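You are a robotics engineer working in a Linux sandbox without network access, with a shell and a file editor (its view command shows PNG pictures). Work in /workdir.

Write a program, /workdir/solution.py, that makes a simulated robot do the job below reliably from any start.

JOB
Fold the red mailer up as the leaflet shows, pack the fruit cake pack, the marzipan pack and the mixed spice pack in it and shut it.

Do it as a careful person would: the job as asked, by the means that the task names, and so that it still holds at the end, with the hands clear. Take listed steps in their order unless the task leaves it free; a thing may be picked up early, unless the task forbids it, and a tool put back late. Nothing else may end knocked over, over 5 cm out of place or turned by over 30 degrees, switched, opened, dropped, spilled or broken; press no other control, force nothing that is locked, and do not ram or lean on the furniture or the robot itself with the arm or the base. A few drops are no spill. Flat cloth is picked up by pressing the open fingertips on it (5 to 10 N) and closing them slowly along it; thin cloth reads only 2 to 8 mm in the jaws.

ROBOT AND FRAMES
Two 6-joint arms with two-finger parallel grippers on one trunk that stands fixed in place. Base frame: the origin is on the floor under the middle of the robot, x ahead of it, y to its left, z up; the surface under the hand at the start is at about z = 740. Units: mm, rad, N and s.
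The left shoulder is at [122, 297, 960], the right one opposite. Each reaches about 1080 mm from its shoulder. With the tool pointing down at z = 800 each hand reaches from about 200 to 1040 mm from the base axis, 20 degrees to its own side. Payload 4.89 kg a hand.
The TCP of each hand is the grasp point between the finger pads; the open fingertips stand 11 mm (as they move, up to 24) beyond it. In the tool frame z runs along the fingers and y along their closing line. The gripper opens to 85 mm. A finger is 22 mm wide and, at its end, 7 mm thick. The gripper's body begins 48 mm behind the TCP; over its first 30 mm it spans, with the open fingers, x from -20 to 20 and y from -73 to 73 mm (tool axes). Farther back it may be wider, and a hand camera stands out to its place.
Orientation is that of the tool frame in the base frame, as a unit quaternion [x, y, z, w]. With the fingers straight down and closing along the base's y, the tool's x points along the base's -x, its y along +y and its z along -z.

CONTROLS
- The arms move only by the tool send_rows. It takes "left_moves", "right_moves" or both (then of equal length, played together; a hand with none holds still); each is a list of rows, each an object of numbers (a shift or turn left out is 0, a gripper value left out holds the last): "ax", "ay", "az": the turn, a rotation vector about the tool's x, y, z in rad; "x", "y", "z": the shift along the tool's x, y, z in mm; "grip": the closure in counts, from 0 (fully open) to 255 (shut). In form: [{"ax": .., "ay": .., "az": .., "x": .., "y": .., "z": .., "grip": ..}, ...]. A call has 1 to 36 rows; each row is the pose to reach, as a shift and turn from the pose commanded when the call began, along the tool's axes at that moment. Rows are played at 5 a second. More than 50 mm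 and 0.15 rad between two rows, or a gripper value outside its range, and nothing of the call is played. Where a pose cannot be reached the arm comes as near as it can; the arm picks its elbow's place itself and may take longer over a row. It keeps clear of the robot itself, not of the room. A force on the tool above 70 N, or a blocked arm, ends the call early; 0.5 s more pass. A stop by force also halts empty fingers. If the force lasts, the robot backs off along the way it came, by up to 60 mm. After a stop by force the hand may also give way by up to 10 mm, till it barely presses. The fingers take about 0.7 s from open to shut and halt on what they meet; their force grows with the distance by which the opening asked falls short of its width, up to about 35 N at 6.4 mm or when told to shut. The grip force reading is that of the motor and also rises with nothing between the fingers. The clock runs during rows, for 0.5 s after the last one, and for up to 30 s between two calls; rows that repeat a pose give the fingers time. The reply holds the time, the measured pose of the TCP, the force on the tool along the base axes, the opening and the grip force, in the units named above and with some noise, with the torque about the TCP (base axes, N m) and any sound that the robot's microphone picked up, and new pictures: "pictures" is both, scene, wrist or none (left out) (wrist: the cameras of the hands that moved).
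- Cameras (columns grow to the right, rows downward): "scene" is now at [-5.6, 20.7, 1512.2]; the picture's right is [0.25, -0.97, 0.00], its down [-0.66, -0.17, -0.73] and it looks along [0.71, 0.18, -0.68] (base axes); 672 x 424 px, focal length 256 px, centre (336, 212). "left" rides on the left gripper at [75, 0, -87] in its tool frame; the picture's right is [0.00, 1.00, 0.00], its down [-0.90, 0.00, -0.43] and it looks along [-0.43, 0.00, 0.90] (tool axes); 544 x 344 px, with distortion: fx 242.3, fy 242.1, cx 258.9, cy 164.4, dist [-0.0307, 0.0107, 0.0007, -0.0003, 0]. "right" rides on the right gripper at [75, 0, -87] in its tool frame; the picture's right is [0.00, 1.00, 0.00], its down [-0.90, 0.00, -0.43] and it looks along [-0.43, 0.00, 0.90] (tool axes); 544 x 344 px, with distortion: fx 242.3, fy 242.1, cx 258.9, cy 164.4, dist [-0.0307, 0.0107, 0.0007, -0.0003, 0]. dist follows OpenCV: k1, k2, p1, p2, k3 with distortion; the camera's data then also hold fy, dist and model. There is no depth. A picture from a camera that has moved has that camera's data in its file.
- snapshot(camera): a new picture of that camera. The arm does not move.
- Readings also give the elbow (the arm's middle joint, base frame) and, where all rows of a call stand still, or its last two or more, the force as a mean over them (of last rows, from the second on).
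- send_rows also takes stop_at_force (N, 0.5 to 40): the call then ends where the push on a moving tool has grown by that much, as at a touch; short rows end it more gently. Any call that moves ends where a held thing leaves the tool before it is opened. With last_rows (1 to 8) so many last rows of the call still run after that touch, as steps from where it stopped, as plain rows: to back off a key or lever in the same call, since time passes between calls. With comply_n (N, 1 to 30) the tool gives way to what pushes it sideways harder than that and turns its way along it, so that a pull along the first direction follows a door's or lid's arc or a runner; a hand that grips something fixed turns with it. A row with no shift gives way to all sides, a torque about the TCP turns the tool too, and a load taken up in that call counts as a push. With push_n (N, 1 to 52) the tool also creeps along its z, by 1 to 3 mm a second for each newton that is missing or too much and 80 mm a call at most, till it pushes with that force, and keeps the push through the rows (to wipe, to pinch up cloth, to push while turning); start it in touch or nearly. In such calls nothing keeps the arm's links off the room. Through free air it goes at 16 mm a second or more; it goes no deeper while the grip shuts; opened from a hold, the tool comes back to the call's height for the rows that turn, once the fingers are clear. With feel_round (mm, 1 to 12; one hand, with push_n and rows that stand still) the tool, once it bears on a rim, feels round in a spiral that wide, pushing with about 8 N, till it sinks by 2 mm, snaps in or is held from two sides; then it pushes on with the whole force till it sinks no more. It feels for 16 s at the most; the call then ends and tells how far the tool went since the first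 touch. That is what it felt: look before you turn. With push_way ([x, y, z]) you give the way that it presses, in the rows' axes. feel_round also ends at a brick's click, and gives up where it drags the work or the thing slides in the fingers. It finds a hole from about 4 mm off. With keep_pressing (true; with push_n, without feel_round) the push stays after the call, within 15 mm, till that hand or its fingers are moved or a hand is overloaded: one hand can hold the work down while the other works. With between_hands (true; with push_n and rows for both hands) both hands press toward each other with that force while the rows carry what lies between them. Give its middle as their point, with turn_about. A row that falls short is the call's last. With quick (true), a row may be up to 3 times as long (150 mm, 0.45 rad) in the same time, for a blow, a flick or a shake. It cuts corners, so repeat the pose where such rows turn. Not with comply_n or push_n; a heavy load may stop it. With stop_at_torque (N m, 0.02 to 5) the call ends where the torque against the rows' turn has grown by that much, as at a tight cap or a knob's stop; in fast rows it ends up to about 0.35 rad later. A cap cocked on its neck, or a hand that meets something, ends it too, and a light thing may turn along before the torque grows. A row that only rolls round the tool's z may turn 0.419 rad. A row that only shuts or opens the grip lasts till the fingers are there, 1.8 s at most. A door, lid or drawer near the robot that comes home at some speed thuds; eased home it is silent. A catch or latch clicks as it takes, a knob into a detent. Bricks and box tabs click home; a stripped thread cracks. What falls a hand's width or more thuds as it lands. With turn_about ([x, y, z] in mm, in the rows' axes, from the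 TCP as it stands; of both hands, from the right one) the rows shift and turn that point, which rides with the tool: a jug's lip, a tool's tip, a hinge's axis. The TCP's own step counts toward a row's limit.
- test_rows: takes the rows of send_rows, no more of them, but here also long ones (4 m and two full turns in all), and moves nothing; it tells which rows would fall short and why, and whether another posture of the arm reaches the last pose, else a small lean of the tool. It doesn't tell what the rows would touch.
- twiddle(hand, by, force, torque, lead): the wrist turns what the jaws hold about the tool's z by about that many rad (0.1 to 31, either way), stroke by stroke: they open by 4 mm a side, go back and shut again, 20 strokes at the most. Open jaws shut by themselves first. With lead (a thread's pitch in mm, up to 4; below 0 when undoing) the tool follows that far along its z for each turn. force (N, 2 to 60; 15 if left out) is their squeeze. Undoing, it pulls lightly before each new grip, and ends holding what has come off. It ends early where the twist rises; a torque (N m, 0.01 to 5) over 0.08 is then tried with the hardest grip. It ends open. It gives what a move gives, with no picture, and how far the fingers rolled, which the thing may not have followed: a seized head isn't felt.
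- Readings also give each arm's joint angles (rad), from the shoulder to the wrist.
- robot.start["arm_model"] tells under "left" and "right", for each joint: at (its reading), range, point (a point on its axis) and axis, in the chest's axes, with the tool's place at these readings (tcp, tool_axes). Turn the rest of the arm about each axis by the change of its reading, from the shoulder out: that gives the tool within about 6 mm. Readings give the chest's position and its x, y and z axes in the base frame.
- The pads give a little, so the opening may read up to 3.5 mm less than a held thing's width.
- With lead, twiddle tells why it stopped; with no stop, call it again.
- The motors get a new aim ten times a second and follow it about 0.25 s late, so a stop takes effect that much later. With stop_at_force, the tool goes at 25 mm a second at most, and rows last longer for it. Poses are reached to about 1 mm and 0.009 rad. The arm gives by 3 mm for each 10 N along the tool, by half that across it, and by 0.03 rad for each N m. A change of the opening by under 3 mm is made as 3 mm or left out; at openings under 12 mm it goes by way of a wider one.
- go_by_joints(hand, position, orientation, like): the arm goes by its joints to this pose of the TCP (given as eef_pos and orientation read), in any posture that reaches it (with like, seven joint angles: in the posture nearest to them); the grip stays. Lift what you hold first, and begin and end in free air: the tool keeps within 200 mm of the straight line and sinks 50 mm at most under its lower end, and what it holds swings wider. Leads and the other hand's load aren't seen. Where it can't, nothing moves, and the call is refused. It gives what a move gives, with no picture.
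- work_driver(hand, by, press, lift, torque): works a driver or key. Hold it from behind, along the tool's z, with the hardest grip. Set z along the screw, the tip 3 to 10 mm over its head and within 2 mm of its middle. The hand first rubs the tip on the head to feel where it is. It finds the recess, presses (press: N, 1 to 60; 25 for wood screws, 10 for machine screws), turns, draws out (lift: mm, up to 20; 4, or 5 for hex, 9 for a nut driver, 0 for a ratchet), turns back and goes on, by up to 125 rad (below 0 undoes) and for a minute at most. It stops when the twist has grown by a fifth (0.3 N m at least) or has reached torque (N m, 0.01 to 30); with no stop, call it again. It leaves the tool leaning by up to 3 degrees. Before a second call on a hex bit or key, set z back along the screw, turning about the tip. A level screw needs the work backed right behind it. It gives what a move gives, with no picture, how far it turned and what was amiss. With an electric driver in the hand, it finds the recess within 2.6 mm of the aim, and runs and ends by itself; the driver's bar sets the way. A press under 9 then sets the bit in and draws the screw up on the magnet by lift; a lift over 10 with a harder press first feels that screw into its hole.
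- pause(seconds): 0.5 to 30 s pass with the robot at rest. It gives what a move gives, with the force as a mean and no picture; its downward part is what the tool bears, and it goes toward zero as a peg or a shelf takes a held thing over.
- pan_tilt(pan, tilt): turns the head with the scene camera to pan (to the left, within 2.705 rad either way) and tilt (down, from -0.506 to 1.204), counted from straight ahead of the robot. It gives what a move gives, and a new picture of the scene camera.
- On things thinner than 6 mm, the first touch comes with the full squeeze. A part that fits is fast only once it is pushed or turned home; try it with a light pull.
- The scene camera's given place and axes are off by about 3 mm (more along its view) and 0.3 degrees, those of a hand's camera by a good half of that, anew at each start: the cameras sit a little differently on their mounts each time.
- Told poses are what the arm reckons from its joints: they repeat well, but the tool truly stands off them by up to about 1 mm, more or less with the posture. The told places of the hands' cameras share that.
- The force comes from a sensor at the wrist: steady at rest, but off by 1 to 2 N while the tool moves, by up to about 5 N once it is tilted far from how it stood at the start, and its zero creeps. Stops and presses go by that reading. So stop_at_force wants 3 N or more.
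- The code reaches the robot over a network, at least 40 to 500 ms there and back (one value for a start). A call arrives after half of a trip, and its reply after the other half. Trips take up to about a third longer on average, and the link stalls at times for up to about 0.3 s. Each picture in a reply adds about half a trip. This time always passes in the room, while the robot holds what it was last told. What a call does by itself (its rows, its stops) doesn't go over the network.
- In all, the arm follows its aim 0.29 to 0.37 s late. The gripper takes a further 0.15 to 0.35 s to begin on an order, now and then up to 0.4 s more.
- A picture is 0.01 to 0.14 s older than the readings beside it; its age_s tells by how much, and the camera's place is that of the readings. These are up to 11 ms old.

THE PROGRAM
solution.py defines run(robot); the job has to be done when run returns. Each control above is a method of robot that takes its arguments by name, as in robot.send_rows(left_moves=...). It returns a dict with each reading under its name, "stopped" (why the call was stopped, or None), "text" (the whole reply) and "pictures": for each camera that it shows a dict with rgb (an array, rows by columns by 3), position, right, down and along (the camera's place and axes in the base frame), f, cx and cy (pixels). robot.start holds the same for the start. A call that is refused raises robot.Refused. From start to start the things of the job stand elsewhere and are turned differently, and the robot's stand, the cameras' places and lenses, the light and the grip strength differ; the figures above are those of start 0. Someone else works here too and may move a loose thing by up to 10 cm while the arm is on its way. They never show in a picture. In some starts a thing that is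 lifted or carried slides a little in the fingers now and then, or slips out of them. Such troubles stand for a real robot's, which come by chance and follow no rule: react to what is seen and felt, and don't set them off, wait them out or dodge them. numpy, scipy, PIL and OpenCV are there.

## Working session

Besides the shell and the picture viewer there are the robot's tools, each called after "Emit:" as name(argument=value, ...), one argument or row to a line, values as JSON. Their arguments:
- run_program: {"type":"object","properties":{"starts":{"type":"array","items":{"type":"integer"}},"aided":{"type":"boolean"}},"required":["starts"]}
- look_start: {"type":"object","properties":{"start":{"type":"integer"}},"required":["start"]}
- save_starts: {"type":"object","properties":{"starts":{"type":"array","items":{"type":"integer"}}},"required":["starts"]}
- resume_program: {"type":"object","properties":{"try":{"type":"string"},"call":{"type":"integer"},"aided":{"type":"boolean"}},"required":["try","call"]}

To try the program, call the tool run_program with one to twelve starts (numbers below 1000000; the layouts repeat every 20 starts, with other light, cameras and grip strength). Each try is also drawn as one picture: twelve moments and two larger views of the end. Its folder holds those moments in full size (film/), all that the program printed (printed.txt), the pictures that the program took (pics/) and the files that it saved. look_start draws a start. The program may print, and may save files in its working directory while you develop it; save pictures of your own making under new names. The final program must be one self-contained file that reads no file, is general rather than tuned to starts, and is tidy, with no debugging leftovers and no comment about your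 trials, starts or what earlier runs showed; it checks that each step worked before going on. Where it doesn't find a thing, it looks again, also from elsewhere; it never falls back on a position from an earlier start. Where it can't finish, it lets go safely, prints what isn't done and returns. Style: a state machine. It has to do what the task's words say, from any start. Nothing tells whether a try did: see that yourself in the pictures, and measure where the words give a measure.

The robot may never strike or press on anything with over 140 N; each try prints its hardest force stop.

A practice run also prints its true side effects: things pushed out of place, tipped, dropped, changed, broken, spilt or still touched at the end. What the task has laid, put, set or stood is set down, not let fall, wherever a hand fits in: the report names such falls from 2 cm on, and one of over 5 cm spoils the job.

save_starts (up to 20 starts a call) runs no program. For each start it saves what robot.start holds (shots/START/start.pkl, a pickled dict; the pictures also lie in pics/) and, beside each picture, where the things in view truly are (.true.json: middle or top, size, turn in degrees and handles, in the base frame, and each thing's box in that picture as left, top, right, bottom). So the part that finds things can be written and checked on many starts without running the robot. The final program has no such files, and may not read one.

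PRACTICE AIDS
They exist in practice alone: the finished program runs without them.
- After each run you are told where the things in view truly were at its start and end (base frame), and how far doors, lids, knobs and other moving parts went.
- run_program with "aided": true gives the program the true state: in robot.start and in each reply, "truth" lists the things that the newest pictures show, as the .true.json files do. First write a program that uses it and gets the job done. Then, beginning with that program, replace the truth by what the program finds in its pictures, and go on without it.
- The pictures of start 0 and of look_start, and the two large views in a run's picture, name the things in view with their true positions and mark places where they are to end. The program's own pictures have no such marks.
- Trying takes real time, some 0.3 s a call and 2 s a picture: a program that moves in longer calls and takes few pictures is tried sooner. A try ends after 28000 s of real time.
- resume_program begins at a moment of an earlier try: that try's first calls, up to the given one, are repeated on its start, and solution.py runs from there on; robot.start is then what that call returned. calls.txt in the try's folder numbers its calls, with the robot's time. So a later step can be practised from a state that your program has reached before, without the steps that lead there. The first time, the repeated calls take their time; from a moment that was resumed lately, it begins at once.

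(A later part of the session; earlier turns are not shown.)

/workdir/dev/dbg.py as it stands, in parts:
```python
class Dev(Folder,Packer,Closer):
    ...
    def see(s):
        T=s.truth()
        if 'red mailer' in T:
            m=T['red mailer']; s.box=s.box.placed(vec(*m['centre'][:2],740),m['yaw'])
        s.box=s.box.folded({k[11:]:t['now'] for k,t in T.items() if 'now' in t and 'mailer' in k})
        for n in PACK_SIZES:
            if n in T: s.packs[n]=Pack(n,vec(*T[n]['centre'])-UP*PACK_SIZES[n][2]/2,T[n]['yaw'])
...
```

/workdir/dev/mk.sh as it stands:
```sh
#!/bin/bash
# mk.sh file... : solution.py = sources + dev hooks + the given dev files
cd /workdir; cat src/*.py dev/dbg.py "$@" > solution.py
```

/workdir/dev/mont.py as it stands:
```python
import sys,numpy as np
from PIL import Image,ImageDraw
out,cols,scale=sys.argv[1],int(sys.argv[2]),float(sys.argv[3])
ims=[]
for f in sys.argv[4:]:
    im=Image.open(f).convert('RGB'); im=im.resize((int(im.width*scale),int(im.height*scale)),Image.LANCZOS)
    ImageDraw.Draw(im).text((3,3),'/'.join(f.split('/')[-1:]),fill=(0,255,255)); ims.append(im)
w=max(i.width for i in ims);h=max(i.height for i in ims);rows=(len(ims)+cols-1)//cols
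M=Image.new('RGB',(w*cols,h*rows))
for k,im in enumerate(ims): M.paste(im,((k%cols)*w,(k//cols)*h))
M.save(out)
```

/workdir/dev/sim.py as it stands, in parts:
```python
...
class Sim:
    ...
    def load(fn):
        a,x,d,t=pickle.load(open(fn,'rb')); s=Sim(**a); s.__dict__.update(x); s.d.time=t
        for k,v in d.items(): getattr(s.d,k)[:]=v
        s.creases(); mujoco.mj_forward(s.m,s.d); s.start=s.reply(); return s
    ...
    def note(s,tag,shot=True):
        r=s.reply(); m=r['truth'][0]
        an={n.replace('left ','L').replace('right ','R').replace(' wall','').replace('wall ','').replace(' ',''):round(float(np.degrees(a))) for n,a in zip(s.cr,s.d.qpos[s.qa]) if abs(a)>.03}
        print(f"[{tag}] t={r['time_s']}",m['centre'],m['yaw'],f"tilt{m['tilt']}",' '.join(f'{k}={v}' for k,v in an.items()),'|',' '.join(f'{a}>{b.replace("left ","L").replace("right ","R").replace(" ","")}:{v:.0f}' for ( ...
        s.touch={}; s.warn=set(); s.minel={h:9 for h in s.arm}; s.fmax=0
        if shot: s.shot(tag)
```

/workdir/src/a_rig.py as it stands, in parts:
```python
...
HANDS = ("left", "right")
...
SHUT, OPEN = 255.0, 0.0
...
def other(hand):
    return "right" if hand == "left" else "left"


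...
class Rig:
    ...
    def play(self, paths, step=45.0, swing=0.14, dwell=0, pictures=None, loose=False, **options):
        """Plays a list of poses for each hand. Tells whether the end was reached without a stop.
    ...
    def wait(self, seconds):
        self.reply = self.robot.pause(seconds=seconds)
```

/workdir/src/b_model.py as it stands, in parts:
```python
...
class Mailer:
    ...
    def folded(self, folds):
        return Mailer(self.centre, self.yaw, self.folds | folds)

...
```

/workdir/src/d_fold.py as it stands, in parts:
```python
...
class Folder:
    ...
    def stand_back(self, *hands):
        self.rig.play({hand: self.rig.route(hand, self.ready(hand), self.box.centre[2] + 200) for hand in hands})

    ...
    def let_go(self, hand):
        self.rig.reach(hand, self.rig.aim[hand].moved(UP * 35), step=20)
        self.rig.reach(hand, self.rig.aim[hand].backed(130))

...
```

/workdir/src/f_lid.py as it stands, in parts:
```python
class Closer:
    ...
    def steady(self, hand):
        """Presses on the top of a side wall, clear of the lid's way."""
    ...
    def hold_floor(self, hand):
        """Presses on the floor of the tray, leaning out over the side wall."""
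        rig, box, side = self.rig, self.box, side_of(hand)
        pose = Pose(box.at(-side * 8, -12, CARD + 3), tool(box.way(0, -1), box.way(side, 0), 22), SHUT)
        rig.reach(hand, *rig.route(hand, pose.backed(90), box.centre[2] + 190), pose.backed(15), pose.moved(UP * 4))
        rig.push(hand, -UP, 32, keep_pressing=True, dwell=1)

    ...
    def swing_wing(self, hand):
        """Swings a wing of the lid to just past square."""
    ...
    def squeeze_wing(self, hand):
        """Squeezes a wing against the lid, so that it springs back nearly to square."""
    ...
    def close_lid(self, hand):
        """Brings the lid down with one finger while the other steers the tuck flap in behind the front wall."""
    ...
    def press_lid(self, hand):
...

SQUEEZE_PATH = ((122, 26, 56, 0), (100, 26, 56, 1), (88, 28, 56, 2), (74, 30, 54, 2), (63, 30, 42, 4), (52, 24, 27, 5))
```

Emit:
resume_program(
  try="runs/044_start9",
  call=177,
  aided=true,
)

```text
start 9: the program ran to its end; ended at 599 s after 44 calls; force stops 0; side effects: none; picture: runs/045_start9/film.png
truly, at the start (base frame, mm): red mailer middle [774.0, 333.0, 741.0], turned 180.0 degrees; fruit cake pack middle [796.0, 608.0, 755.0], turned 11.0 degrees; red mailer inside top [774.0, 329.0, 743.0], turned 180.0 degrees; marzipan pack middle [631.0, 66.0, 749.0], turned 81.0 degrees; mixed spice pack middle [733.0, 4.0, 750.0], turned 159.0 degrees; red mailer right front ear middle [658.0, 420.0, 741.0], turned to -0.0 degrees (shut 90.0, open 0.0); red mailer right inner wall middle [587.0, 333.0, 741.0], turned to -0.0 degrees (shut 90.0, open 0.0); red mailer right wall top middle [619.0, 333.0, 741.0], turned to -0.0 degrees (shut 90.0, open 0.0); red mailer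 right lid wing middle [669.0, 157.0, 741.0], turned to 0.0 degrees (shut 90.0, open 0.0); red mailer right outer wall middle [651.0, 333.0, 741.0], turned to -0.0 degrees (shut 90.0, open 0.0); red mailer tuck flap middle [772.0, 75.0, 741.0], turned to -0.0 degrees (shut 90.0, open 0.0); red mailer lid middle [773.0, 158.0, 741.0], turned to -0.0 degrees (shut 90.0, open 0.0); red mailer right back ear middle [657.0, 246.0, 741.0], turned to 0.0 degrees (shut 90.0, open 0.0); red mailer front wall middle [774.0, 420.0, 741.0], turned to 0.0 degrees (shut 90.0, open 0.0)
truly, at the end (base frame, mm): red mailer middle [692.0, 166.0, 741.0], turned -71.0 degrees; fruit cake pack middle [796.0, 608.0, 755.0], turned 11.0 degrees; red mailer inside top [695.0, 168.0, 743.0], turned -71.0 degrees; marzipan pack middle [650.0, -189.0, 749.0], turned 0.0 degrees; mixed spice pack middle [650.0, -259.0, 750.0], turned -180.0 degrees; red mailer left lid wing middle [728.0, 268.0, 861.0], turned to 83.9 degrees (shut 90.0, open 0.0); red mailer right lid wing middle [804.0, 95.0, 853.0], turned to 5.7 degrees (shut 90.0, open 0.0); red mailer right wall top middle [721.0, 81.0, 800.0], turned to 90.3 degrees (shut 90.0, open 0.0); red mailer left wall top middle [663.0, 252.0, 799.0], turned to 92.2 degrees (shut 90.0, open 0.0); red mailer tuck flap middle [782.0, 197.0, 922.0], turned to 64.1 degrees (shut 90.0, open 0.0); red mailer right outer wall middle [722.0, 78.0, 771.0], turned to 89.5 degrees (shut 90.0, open 0.0); red mailer left outer wall middle [662.0, 255.0, 771.0], turned to 89.5 degrees (shut 90.0, open 0.0); red mailer right front ear middle [690.0, 70.0, 769.0], turned to 89.5 degrees (shut 90.0, open 0.0); red mailer left back ear middle [694.0, 262.0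, 769.0], turned to 89.5 degrees (shut 90.0, open 0.0); red mailer right inner wall middle [719.0, 84.0, 771.0], turned to 89.0 degrees (shut 90.0, open 0.0); red mailer left inner wall middle [664.0, 248.0, 771.0], turned to 87.1 degrees (shut 90.0, open 0.0)
truly, parts that move: red mailer right front ear turns from 90 (shut) to 0 (open) degrees: -0 at the start, -0 to 89.6 on the way, 89.5 at the end; red mailer right inner wall turns from 90 (shut) to 0 (open) degrees: -0 at the start, -0 to 109.9 on the way, 89 at the end; red mailer right wall top turns from 90 (shut) to 0 (open) degrees: -0 at the start, -0 to 92.3 on the way, 90.3 at the end; red mailer right lid wing turns from 90 (shut) to 0 (open) degrees: 0 at the start, -7.6 to 6.7 on the way, 5.7 at the end; red mailer right outer wall turns from 90 (shut) to 0 (open) degrees: -0 at the start, -0 to 90 on the way, 89.5 at the end; red mailer tuck flap turns from 90 (shut) to 0 (open) degrees: -0 at the start, -0 to 113.3 on the way, 64.1 at the end; red mailer lid turns from 90 (shut) to 0 (open) degrees: -0 at the start, -29.1 to -0 on the way, -27.1 at the end; red mailer right back ear turns from 90 (shut) to 0 (open) degrees: 0 at the start, 0 to 89.6 on the way, 89.5 at the end
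[a] 469 [690, 160, 741] -79.0  Lbe=90 Linner=86 Louter=90 Ltop=93 Rbe=90 Rfre=90 Rinner=88 Router=90 Rtop=91 F [-1  1 -1] [-1  3  2] 
[over] 495 [691, 160, 741] -79.0  back=89 front=90 Lfre=90 lid=-29 F [-7  2 32] [0 1 1] 
[x] 501   F [-7  2 32] [-1  4  3] 
[over 26.9] 511 [691, 167, 741] -71.0  Rlidwing=7 F [-4 10 33] [-1  2  2] 
[x] 513   F [-4 10 33] [-1  3  2] 
[over] 547 [691, 166, 741] -71.0  back=91 Llidwing=104 lid=-14 F [-2  2  0] [-7 -2 30] 
[x] 551  Llidwing=58 F [-1  2 -2] [-6 -2 30] 
[over 27.5] 561 [692, 166, 741] -71.0  Llidwing=145 lid=-21 F [-1  4  1] [-6 -2 32] 
[x] 564  Llidwing=84 F [-1  2 -1] [-6 -3 32] 
[over] 578 [692, 167, 741] -71.0  back=89 lid=-29 tuckflap=113 F [-2  3  3] [-4  0 31] 
[x] 583  tuckflap=64 F [-1  1 -1] [-3  0 31] 
[free] 598 [692, 166, 741] -71.0   F [ 0  1 -1] [0 3 2]
```

```bash
cd /workdir; tail -2 runs/045_start9/calls.txt; cat > dev/e30.py <<'E'
def run(robot):
    j=Dev(robot); rig=j.rig; j.box=j.box.folded({'lid':-27,'back wall':90,'front wall':90,'tuck flap':64,'left lid wing':84}); j.see(); j.note('a')
    for h in ('right',):
        j.hold_floor(other(h)); j.see(); j.swing_wing(h); j.note('x'); j.see(); j.squeeze_wing(h); j.note('x'); j.see()
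        j.stand_back(h); j.let_go(other(h)); j.see()
    j.stand_back('left','right'); j.see(); j.note('free')
    rig.play({h:[rig.aim[h]] for h in HANDS},pictures='both')
    if min(j.box.folds[k] for k in('left lid wing','right lid wing'))<72 or j.box.folds['tuck flap']<45: return
    j.FINE=True
    j.steady('right'); j.see(); j.note('steady')
    j.close_lid('left'); j.note('x'); j.let_go('right'); j.press_lid('left'); j.note('end'); rig.wait(20); j.note('later')
    j.stand_back('left','right')
    rig.play({h:[rig.aim[h]] for h in HANDS},pictures='both')
E
dev/mk.sh dev/e30.py
```

```text
220 597.6 s send_rows
221 598.5 s send_rows
```

Emit:
resume_program(
  try="runs/045_start9",
  call=221,
  aided=true,
)

```text
start 9: the program ran to its end; ended at 740 s after 54 calls; force stops 0; side effects: none; picture: runs/046_start9/film.png
truly, at the start (base frame, mm): red mailer middle [774.0, 333.0, 741.0], turned 180.0 degrees; fruit cake pack middle [796.0, 608.0, 755.0], turned 11.0 degrees; red mailer inside top [774.0, 329.0, 743.0], turned 180.0 degrees; marzipan pack middle [631.0, 66.0, 749.0], turned 81.0 degrees; mixed spice pack middle [733.0, 4.0, 750.0], turned 159.0 degrees; red mailer right front ear middle [658.0, 420.0, 741.0], turned to -0.0 degrees (shut 90.0, open 0.0); red mailer right inner wall middle [587.0, 333.0, 741.0], turned to -0.0 degrees (shut 90.0, open 0.0); red mailer right wall top middle [619.0, 333.0, 741.0], turned to -0.0 degrees (shut 90.0, open 0.0); red mailer right lid wing middle [669.0, 157.0, 741.0], turned to 0.0 degrees (shut 90.0, open 0.0); red mailer right outer wall middle [651.0, 333.0, 741.0], turned to -0.0 degrees (shut 90.0, open 0.0); red mailer tuck flap middle [772.0, 75.0, 741.0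], turned to -0.0 degrees (shut 90.0, open 0.0); red mailer lid middle [773.0, 158.0, 741.0], turned to -0.0 degrees (shut 90.0, open 0.0); red mailer right back ear middle [657.0, 246.0, 741.0], turned to 0.0 degrees (shut 90.0, open 0.0); red mailer front wall middle [774.0, 420.0, 741.0], turned to 0.0 degrees (shut 90.0, open 0.0)
truly, at the end (base frame, mm): fruit cake pack middle [796.0, 608.0, 755.0], turned 11.0 degrees; marzipan pack middle [650.0, -189.0, 749.0], turned 0.0 degrees; mixed spice pack middle [650.0, -259.0, 750.0], turned -180.0 degrees; red mailer left wall top middle [647.0, 253.0, 799.0], turned to 92.0 degrees (shut 90.0, open 0.0); red mailer right wall top middle [721.0, 88.0, 799.0], turned to 92.8 degrees (shut 90.0, open 0.0); red mailer left outer wall middle [646.0, 256.0, 771.0], turned to 89.5 degrees (shut 90.0, open 0.0); red mailer left lid wing middle [650.0, 246.0, 776.0], turned to 88.9 degrees (shut 90.0, open 0.0); red mailer left inner wall middle [649.0, 249.0, 771.0], turned to 87.3 degrees (shut 90.0, open 0.0); red mailer right outer wall middle [722.0, 85.0, 771.0], turned to 89.5 degrees (shut 90.0, open 0.0); red mailer right lid wing middle [718.0, 95.0, 776.0], turned to 88.9 degrees (shut 90.0, open 0.0); red mailer right inner wall middle [719.0, 92.0, 771.0], turned to 86.5 degrees (shut 90.0, open 0.0); red mailer lid middle [684.0, 171.0, 797.0], turned to 91.3 degrees (shut 90.0, open 0.0); red mailer back wall middle [737.0, 194.0, 771.0], turned to 91.0 degrees (shut 90.0, open 0.0); red mailer front wall middle [630.0, 146.0, 770.0], turned to 89.3 degrees (shut 90.0, open 0.0); red mailer tuck flap middle [632.0, 148.0, 769.0], turned to 88.3 degrees (shut 90.0, open 0.0)
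truly, parts that move: red mailer right front ear turns from 90 (shut) to 0 (open) degrees: -0 at the start, -0 to 91 on the way, 89.5 at the end; red mailer right inner wall turns from 90 (shut) to 0 (open) degrees: -0 at the start, -0 to 89.2 on the way, 86.5 at the end; red mailer right wall top turns from 90 (shut) to 0 (open) degrees: -0 at the start, -0 to 94.1 on the way, 92.8 at the end; red mailer right lid wing turns from 90 (shut) to 0 (open) degrees: 0 at the start, -7.6 to 146.2 on the way, 88.9 at the end; red mailer right outer wall turns from 90 (shut) to 0 (open) degrees: -0 at the start, -0 to 90.5 on the way, 89.5 at the end; red mailer tuck flap turns from 90 (shut) to 0 (open) degrees: -0 at the start, -0 to 119.5 on the way, 88.3 at the end; red mailer lid turns from 90 (shut) to 0 (open) degrees: -0 at the start, -29.1 to 91.3 on the way, 91.3 at the end; red mailer right back ear turns from 90 (shut) to 0 (open) degrees: 0 at the start, 0 to 91 on the way, 89.5 at the end
[a] 598 [692, 166, 741] -71.0  Lbe=90 Linner=87 Llidwing=84 Louter=90 Ltop=92 Rfre=90 Rinner=89 Rlidwing=6 Router=90 Rtop=90 tuckflap=64 F [0 2 0] [0 3 2] 
[over] 625  back=91 front=90 Lfre=90 lid=-14 Rlidwing=107 F [-6  1 31] [0 0 2] 
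[x] 631 [693, 167, 741] -71.0  Rlidwing=56 F [-4  3 31] [-1  3  2] 
[over 27.5] 641  lid=-20 Rlidwing=146 F [-4  2 31] [0 2 2] 
[x] 643  Rlidwing=85 F [-5  3 31] [-3  4  2] 
[free] 656   F [0 1 0] [0 2 1] 
[steady] 666  lid=-26 Rbe=90 F [0 1 0] [-2 -2 11] 
[.0] 675 [693, 169, 741] -71.0   F [0 0 1] [-2 -6 38] 
[.1] 677 [694, 169, 741] -71.0  lid=8 F [1 0 0] [-3 -6 38] 
[.2] 678  lid=20 F [1 1 1] [-2 -6 38] 
[.3] 679  lid=28 F [1 1 3] [-3 -7 38] 
[.4] 680 [692, 170, 741] -70.0  lid=32 Rinner=86 Rtop=94 F [ 7  4 11] [-2 -5 37] 
[.5] 684 [685, 169, 741] -66.0  Llidwing=87 lid=42 Rlidwing=89 tuckflap=77 F [1 0 1] [-3 -2 36] 
[.6] 685  lid=46 tuckflap=90 F [-1 -1  2] [-2 -2 35] 
[.7] 686  lid=48 tuckflap=105 F [-3  0  2] [-2 -1 35] 
[.8] 688  lid=50 tuckflap=119 F [-5  1  3] [-1 -1 35] 
[.9] 689  lid=56 F [-4  0  3] [-2 -1 36] 
[.10] 691  lid=62 F [-3  0  2] [-1 -1 35] 
[.11] 692 [685, 170, 741] -66.0  lid=69 tuckflap=114 F [-3 -3  3] [-1 -1 36] 
[in] 692   F [-3 -3  3] [-1 -1 36] 
[.0] 693  lid=72 tuckflap=102 F [2 1 1] [-2 -2 36] 
[.1] 694  lid=75 F [1 1 1] [-1 -1 35] 
[.2] 695  lid=82 tuckflap=97 F [-1  0  2] [-1 -2 36] 
[.3] 696  Llidwing=89 lid=88 tuckflap=92 F [0 0 3] [ 0 -1 35] 
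[deeper] 700   F [-1  0  2] [-1 -2 35] 
[x] 701   F [0 0 0] [ 0 -1 34] 
[pressed] 711 [684, 171, 741] -66.0  lid=91 tuckflap=88 F [-2  2 15] [0 2 2] 
[end] 712   F [0 0 0] [-1  2  0] 
[later] 733   F [0 0 0] [-1  2  1]
```

View /workdir/runs/046_start9/film.png

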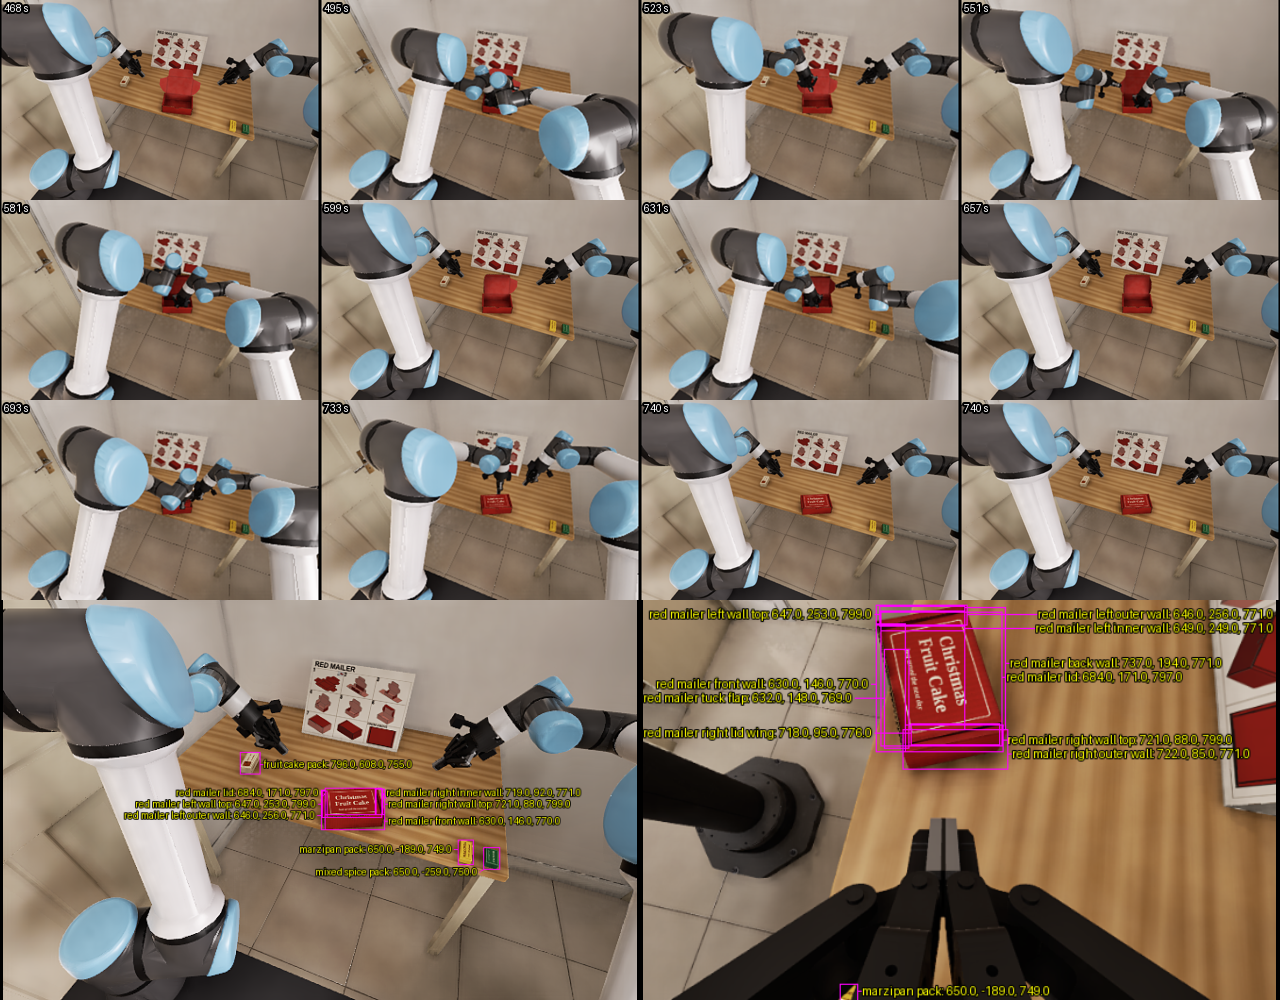

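```bash
cd /workdir
cat runs/046_start9/calls.txt | sed -n 225,260p | tr '\n' ';'
```

```text
225 611.8 s send_rows;226 613.3 s send_rows;227 615.8 s send_rows;228 621.3 s send_rows;229 624.8 s pause;230 627.9 s send_rows;231 630.8 s send_rows;232 633.1 s send_rows;233 636.0 s send_rows;234 640.6 s pause;235 643.1 s send_rows;236 648.0 s send_rows;237 649.5 s send_rows;238 650.5 s send_rows;239 651.8 s send_rows;240 656.2 s send_rows;241 657.0 s send_rows;242 662.1 s send_rows;243 664.4 s send_rows;244 665.6 s send_rows;245 670.8 s send_rows;246 672.9 s send_rows;247 674.6 s send_rows;248 676.9 s send_rows;249 678.1 s send_rows;250 679.2 s send_rows;251 680.3 s send_rows;252 682.0 s send_rows;253 683.8 s send_rows;254 685.0 s send_rows;255 686.3 s send_rows;256 687.6 s send_rows;257 689.1 s send_rows;258 690.6 s send_rows;259 691.5 s send_rows;260 692.8 s send_rows;
```

```bash
cd /workdir; sed -i 's/(63, 30, 42, 4), (52, 24, 27, 5))/(63, 29, 40, 4), (52, 18.5, 21, 5))/' src/f_lid.py; cat dev/plans.py; python3 - <<'E'
import json,pickle,numpy as np
for s in range(20):
    T={}
    for c in('scene','left','right'):
        for t in json.load(open(f'shots/{s}/pics/000_{c}.true.json'))['things']: T[t['name']]=t
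    st=pickle.load(open(f'shots/{s}/start.pkl','rb'))
    g=lambda n:(str([int(x) for x in T[n]['centre'][:2]])+f" {T[n]['yaw']:.0f}") if n in T else None
    print(s,g('red mailer'),T['red mailer']['foot_top_z'],'|',g('fruit cake pack'),'|',g('marzipan pack'),'|',g('mixed spice pack'),'| L',np.round(st['left_eef_pos']).astype(int),'R',np.round(st['right_eef_pos']).astype(int),[k for k in T if 'mailer' not in k and 'pack' not in k], np.round(st['head pan, tilt'],2))
print(list(st.keys()))
E
```

```text
import sys,json,glob,numpy as np,cv2
sys.path.insert(0,'dev'); from vis import *
ims=[]
for s in range(20):
    c=load(f'shots/{s}/pics/000_scene.png')
    sc=.24
    im=ortho(c,np.array([0,0,740.]),np.array([0,-1.,0]),np.array([1.,0,0]),(-1000,450),(200,1400),sc)
    P=lambda x,y:(int((1000-y)*sc),int((1400-x)*sc))
    for y in(420,-420): cv2.circle(im,P(60,y),int(920*sc),(0,255,255),1)
    for x in(400,600,800,1000): cv2.line(im,P(x,15),P(x,-15),(0,0,255),1)
    cv2.putText(im,str(s),(3,14),0,.5,(0,255,0),2); ims.append(im)
cv2.imwrite('v1.png',np.vstack([np.hstack(ims[i:i+5]) for i in range(0,20,5)])[...,::-1])
0 [795, 277] -21 [740.0, 743.0] | [1062, 586] -169 | [595, 86] -151 | [807, 27] -136 | L [ 593  537 1056] R [ 588 -106 1034] [] [0.25 0.75]
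1 [826, 331] -30 [740.0, 743.0] | [763, 662] 138 | [669, 51] -53 | [891, 15] 153 | L [ 600  453 1077] R [ 560  -22 1066] [] [0.38 0.78]
2 [762, 316] -56 [740.0, 743.0] | [695, 690] 133 | [930, -14] -88 | [661, -1] -169 | L [ 476  408 1046] R [560 -34 992] [] [0.37 0.78]
3 [741, 312] -70 [740.0, 743.0] | [850, 771] -26 | [705, -71] -158 | [764, 38] -70 | L [ 434  479 1048] R [ 642  -81 1004] [] [0.33 0.75]
4 [912, 280] 106 [740.0, 743.0] | [794, 687] -163 | [899, -90] -139 | [812, -54] 17 | L [628 407 974] R [ 559  -37 1063] [] [0.23 0.7 ]
5 [778, 294] -119 [740.0, 743.0] | [725, 669] -52 | [819, 70] 72 | [782, -7] 173 | L [ 574  526 1075] R [ 560    1 1006] [] [0.29 0.75]
6 [747, 296] -58 [740.0, 743.0] | [741, 609] 31 | [695, 4] -84 | [1021, 125] 134 | L [ 591  491 1013] R [558 -50 982] [] [0.36 0.75]
7 [723, 275] -156 [740.0, 743.0] | [933, 521] 163 | [487, 111] 3 | [635, -28] -24 | L [ 466  406 1021] R [559 -42 975] [] [0.31 0.82]
8 [872, 251] 30 [740.0, 743.0] | [963, 487] 11 | [649, 47] 157 | [765, 13] 22 | L [ 513  339 1072] R [ 621 -126 1036] [] [0.22 0.74]
9 [774, 333] 180 [740.0, 743.0] | [796, 608] 11 | [631, 66] 81 | [733, 4] 159 | L [ 471  501 1014] R [ 559  -49 1018] [] [0.35 0.78]
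10 [734, 381] -97 [740.0, 743.0] | [698, 713] 86 | [806, 63] 26 | [666, 43] -84 | L [ 421  433 1035] R [561   2 995] [] [0.45 0.79]
11 [900, 211] 79 [740.0, 743.0] | [949, 473] 109 | [659, 7] -54 | [506, -68] 105 | L [600 415 998] R [ 543 -140  972] [] [0.22 0.8 ]
12 [774, 317] -96 [740.0, 743.0] | [832, 610] -155 | [702, -6] 88 | [840, -66] 47 | L [ 456  428 1056] R [616 -20 989] [] [0.3  0.76]
13 [792, 306] -159 [740.0, 743.0] | [1033, 548] 62 | [560, 98] 39 | [696, 11] -68 | L [ 628  471 1025] R [ 642  -69 1002] [] [0.21 0.78]
14 [819, 316] -151 [740.0, 743.0] | [909, 534] -121 | [589, 142] 91 | [695, 70] -174 | L [458 428 995] R [ 559  -46 1024] [] [0.26 0.78]
15 [785, 315] -105 [740.0, 743.0] | [1023, 483] -63 | [548, 98] -162 | [572, -119] 132 | L [ 552  413 1024] R [ 557  -59 1060] [] [0.21 0.77]
16 [787, 350] -76 [740.0, 743.0] | [763, 731] -132 | [735, -83] -39 | [820, 69] -29 | L [ 547  468 1032] R [ 561   19 1028] [] [0.38 0.76]
17 [780, 335] 151 [740.0, 743.0] | [736, 669] -105 | [913, -13] 43 | [751, 19] -161 | L [ 454  404 1038] R [ 556  -76 1075] [] [0.27 0.75]
18 [794, 299] -143 [740.0, 743.0] | [1037, 453] -23 | [631, 27] -56 | [760, 42] 117 | L [480 413 989] R [ 554  -85 1072] [] [0.24 0.74]
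19 [719, 222] -71 [740.0, 743.0] | [822, 714] 179 | [919, 52] 20 | [663, -5] -107 | L [ 573  405 1043] R [ 551 -102 1056] [] [0.37 0.77]
['stopped', 'text', 'time_s', 'left_eef_pos', 'left_orientation', 'left_ft_force', 'left_ft_torque', 'left_gripper_width', 'left_finger_force', 'left_joint angles', 'left_elbow', 'right_eef_pos', 'right_orientation', 'right_ft_force', 'right_ft_torque', 'right_gripper_width', 'right_finger_force', 'right_joint angles', 'right_elbow', 'chest position', 'chest axes', 'head pan, tilt', 'pictures', 'arm_model']
```

```bash
cd /workdir; python3 dev/plans.py; python3 dev/mont.py v2.png 5 0.5 $(for s in $(seq 0 19); do echo shots/$s/pics/000_scene.png; done)
```

```text
(no output)
```

View /workdir/v1.png

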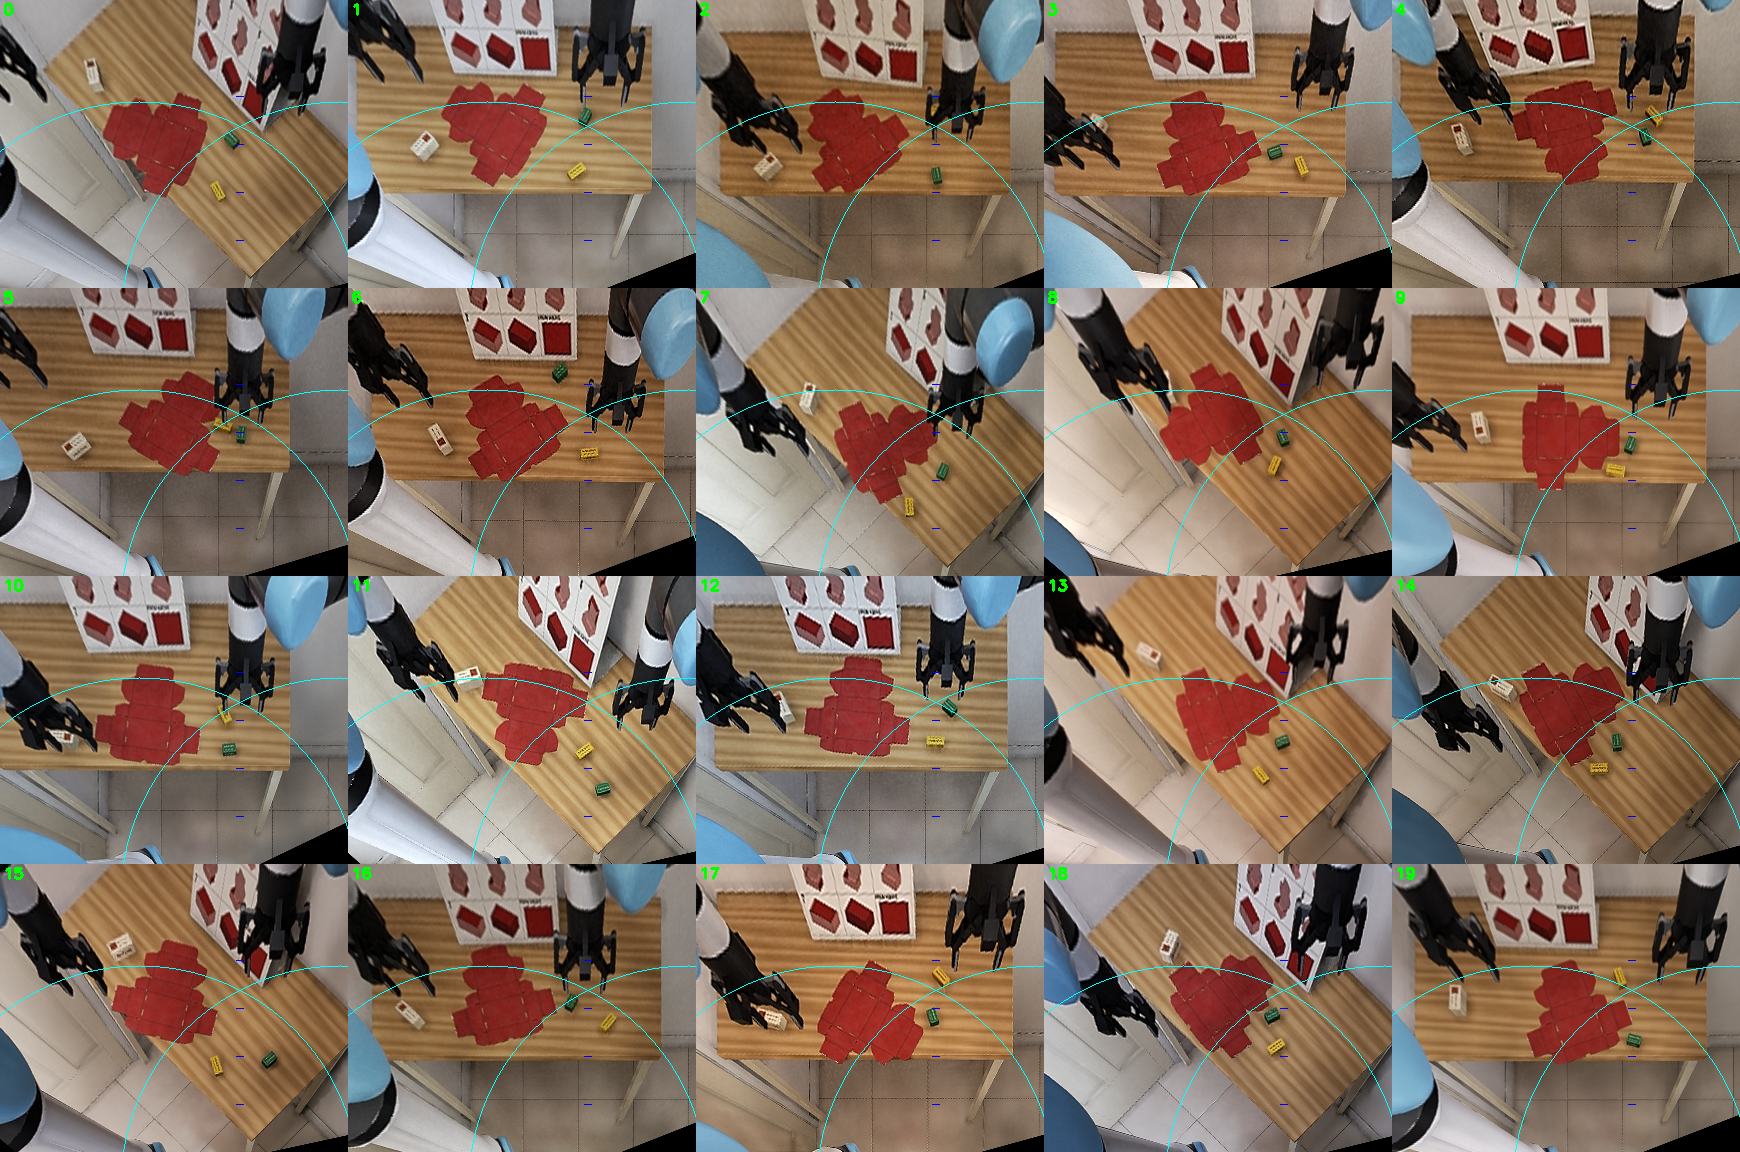

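View /workdir/v2.png

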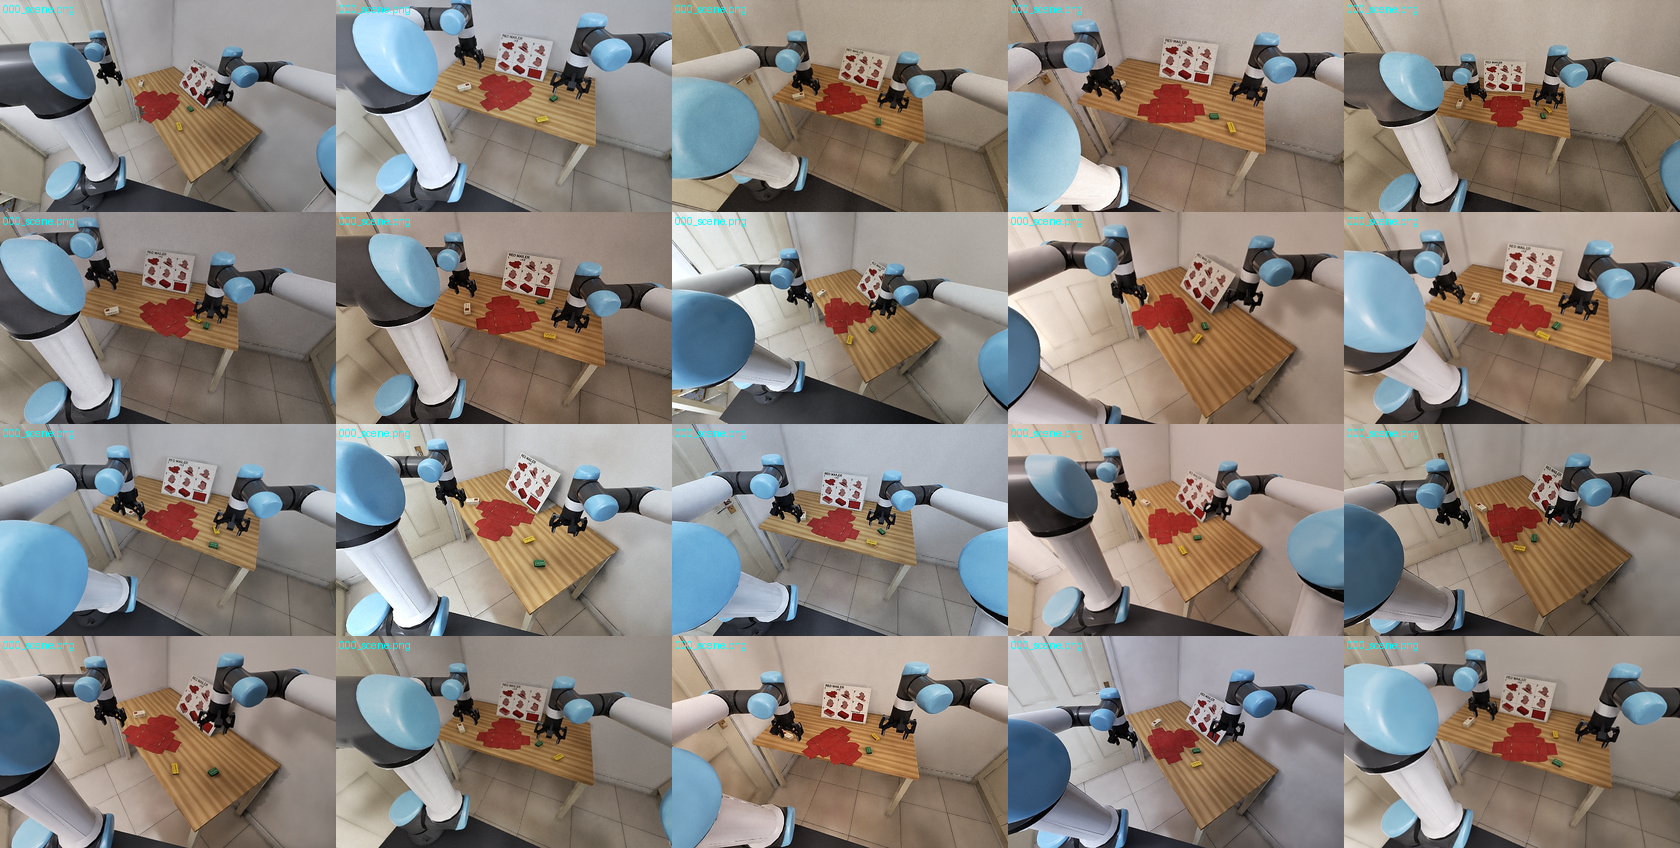

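```bash
cd /workdir; for r in runs/*; do n=$(ls $r/pics 2>/dev/null | grep -c png); [ $n -gt 0 ] && echo $r $(ls $r/pics | grep png | tr '\n' ' '); done; cat runs/046_start9/pics/*left.json | head -c 900; echo; python3 dev/mont.py v1.png 3 1.0 $(ls runs/046_start9/pics/*.png | head -3) $(ls runs/044_start9/pics/*.png) shots/3/pics/000_{left,right,scene}.png
```

```text
runs/002_start1 000_left.png 000_right.png 000_scene.png
runs/003_start3 000_left.png 000_right.png 000_scene.png 002_left.png 004_left.png 005_left.png 006_left.png 008_left.png 009_left.png 010_left.png 012_left.png 013_left.png 014_left.png 014_scene.png 015_left.png 015_scene.png
runs/004_start12 000_left.png 000_right.png 000_scene.png 014_scene.png
runs/005_start12 000_left.png 000_right.png 000_scene.png 023_left.png 023_scene.png
runs/006_start12 000_left.png 000_right.png 000_scene.png 029_left.png 029_scene.png
runs/008_start12 032_left.png 032_scene.png 048_right.png 048_scene.png 057_right.png 057_scene.png
runs/009_start12 033_left.png 033_scene.png 085_right.png 085_scene.png
runs/010_start12 086_right.png 086_scene.png
runs/011_start12 087_right.png 087_scene.png
runs/012_start3 000_left.png 000_right.png 000_scene.png 001_left.png 001_right.png 003_left.png 003_right.png 004_left.png 004_right.png 006_left.png 006_right.png 007_left.png 007_right.png 021_left.png
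runs/013_start9 000_left.png 000_right.png 000_scene.png
runs/014_start9 000_left.png 000_right.png 000_scene.png
runs/015_start9 000_left.png 000_right.png 000_scene.png
runs/016_start9 000_left.png 000_right.png 000_scene.png
runs/017_start9 000_left.png 000_right.png 000_scene.png
runs/023_start9 169_right.png 170_left.png
runs/024_start9 062_right.png
runs/028_start9 156_left.png 156_right.png 156_scene.png
runs/029_start9 180_left.png 180_right.png 180_scene.png
runs/030_start9 187_left.png 187_right.png 187_scene.png
runs/033_start9 187_left.png 187_right.png 187_scene.png
runs/034_start9 194_left.png 194_right.png 194_scene.png
runs/035_start9 197_left.png 197_right.png 197_scene.png
runs/036_start9 204_left.png 204_right.png 204_scene.png
runs/038_start9 214_left.png 214_right.png
runs/040_start9 196_left.png 196_right.png 196_scene.png
runs/041_start9 207_left.png 207_right.png 207_scene.png
runs/042_start9 216_left.png 216_right.png 216_scene.png
runs/043_start9 202_left.png 202_right.png
runs/044_start9 226_left.png 226_right.png 226_scene.png
runs/045_start9 227_left.png 227_right.png 227_scene.png 275_left.png 275_right.png 275_scene.png
runs/046_start9 277_left.png 277_right.png 277_scene.png 298_left.png 298_right.png 298_scene.png 334_left.png 334_right.png 334_scene.png
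{"position": [648.8, 385.5, 1092.5], "right": [-0.9822, -0.1882, 0.0031], "down": [-0.1829, 0.9504, -0.2517], "along": [0.0445, -0.2478, -0.9678], "f": 242.3, "cx": 258.9, "cy": 164.4, "fy": 242.1, "dist": [-0.0307, 0.0107, 0.0007, -0.0003, 0], "model": "radial", "age_s": 0.028}{"position": [650.3, 387.1, 1091.7], "right": [-0.9823, -0.1871, 0.003], "down": [-0.1818, 0.95, -0.2538], "along": [0.0446, -0.2499, -0.9672], "f": 242.3, "cx": 258.9, "cy": 164.4, "fy": 242.1, "dist": [-0.0307, 0.0107, 0.0007, -0.0003, 0], "model": "radial", "age_s": 0.048}{"position": [650.0, 386.2, 1092.5], "right": [-0.9812, -0.1929, 0.0021], "down": [-0.1873, 0.9501, -0.2497], "along": [0.0462, -0.2454, -0.9684], "f": 242.3, "cx": 258.9, "cy": 164.4, "fy": 242.1, "dist": [-0.0307, 0.0107, 0.0007, -0.0003, 0], "model": "radial", "age_s": 0.028}
```

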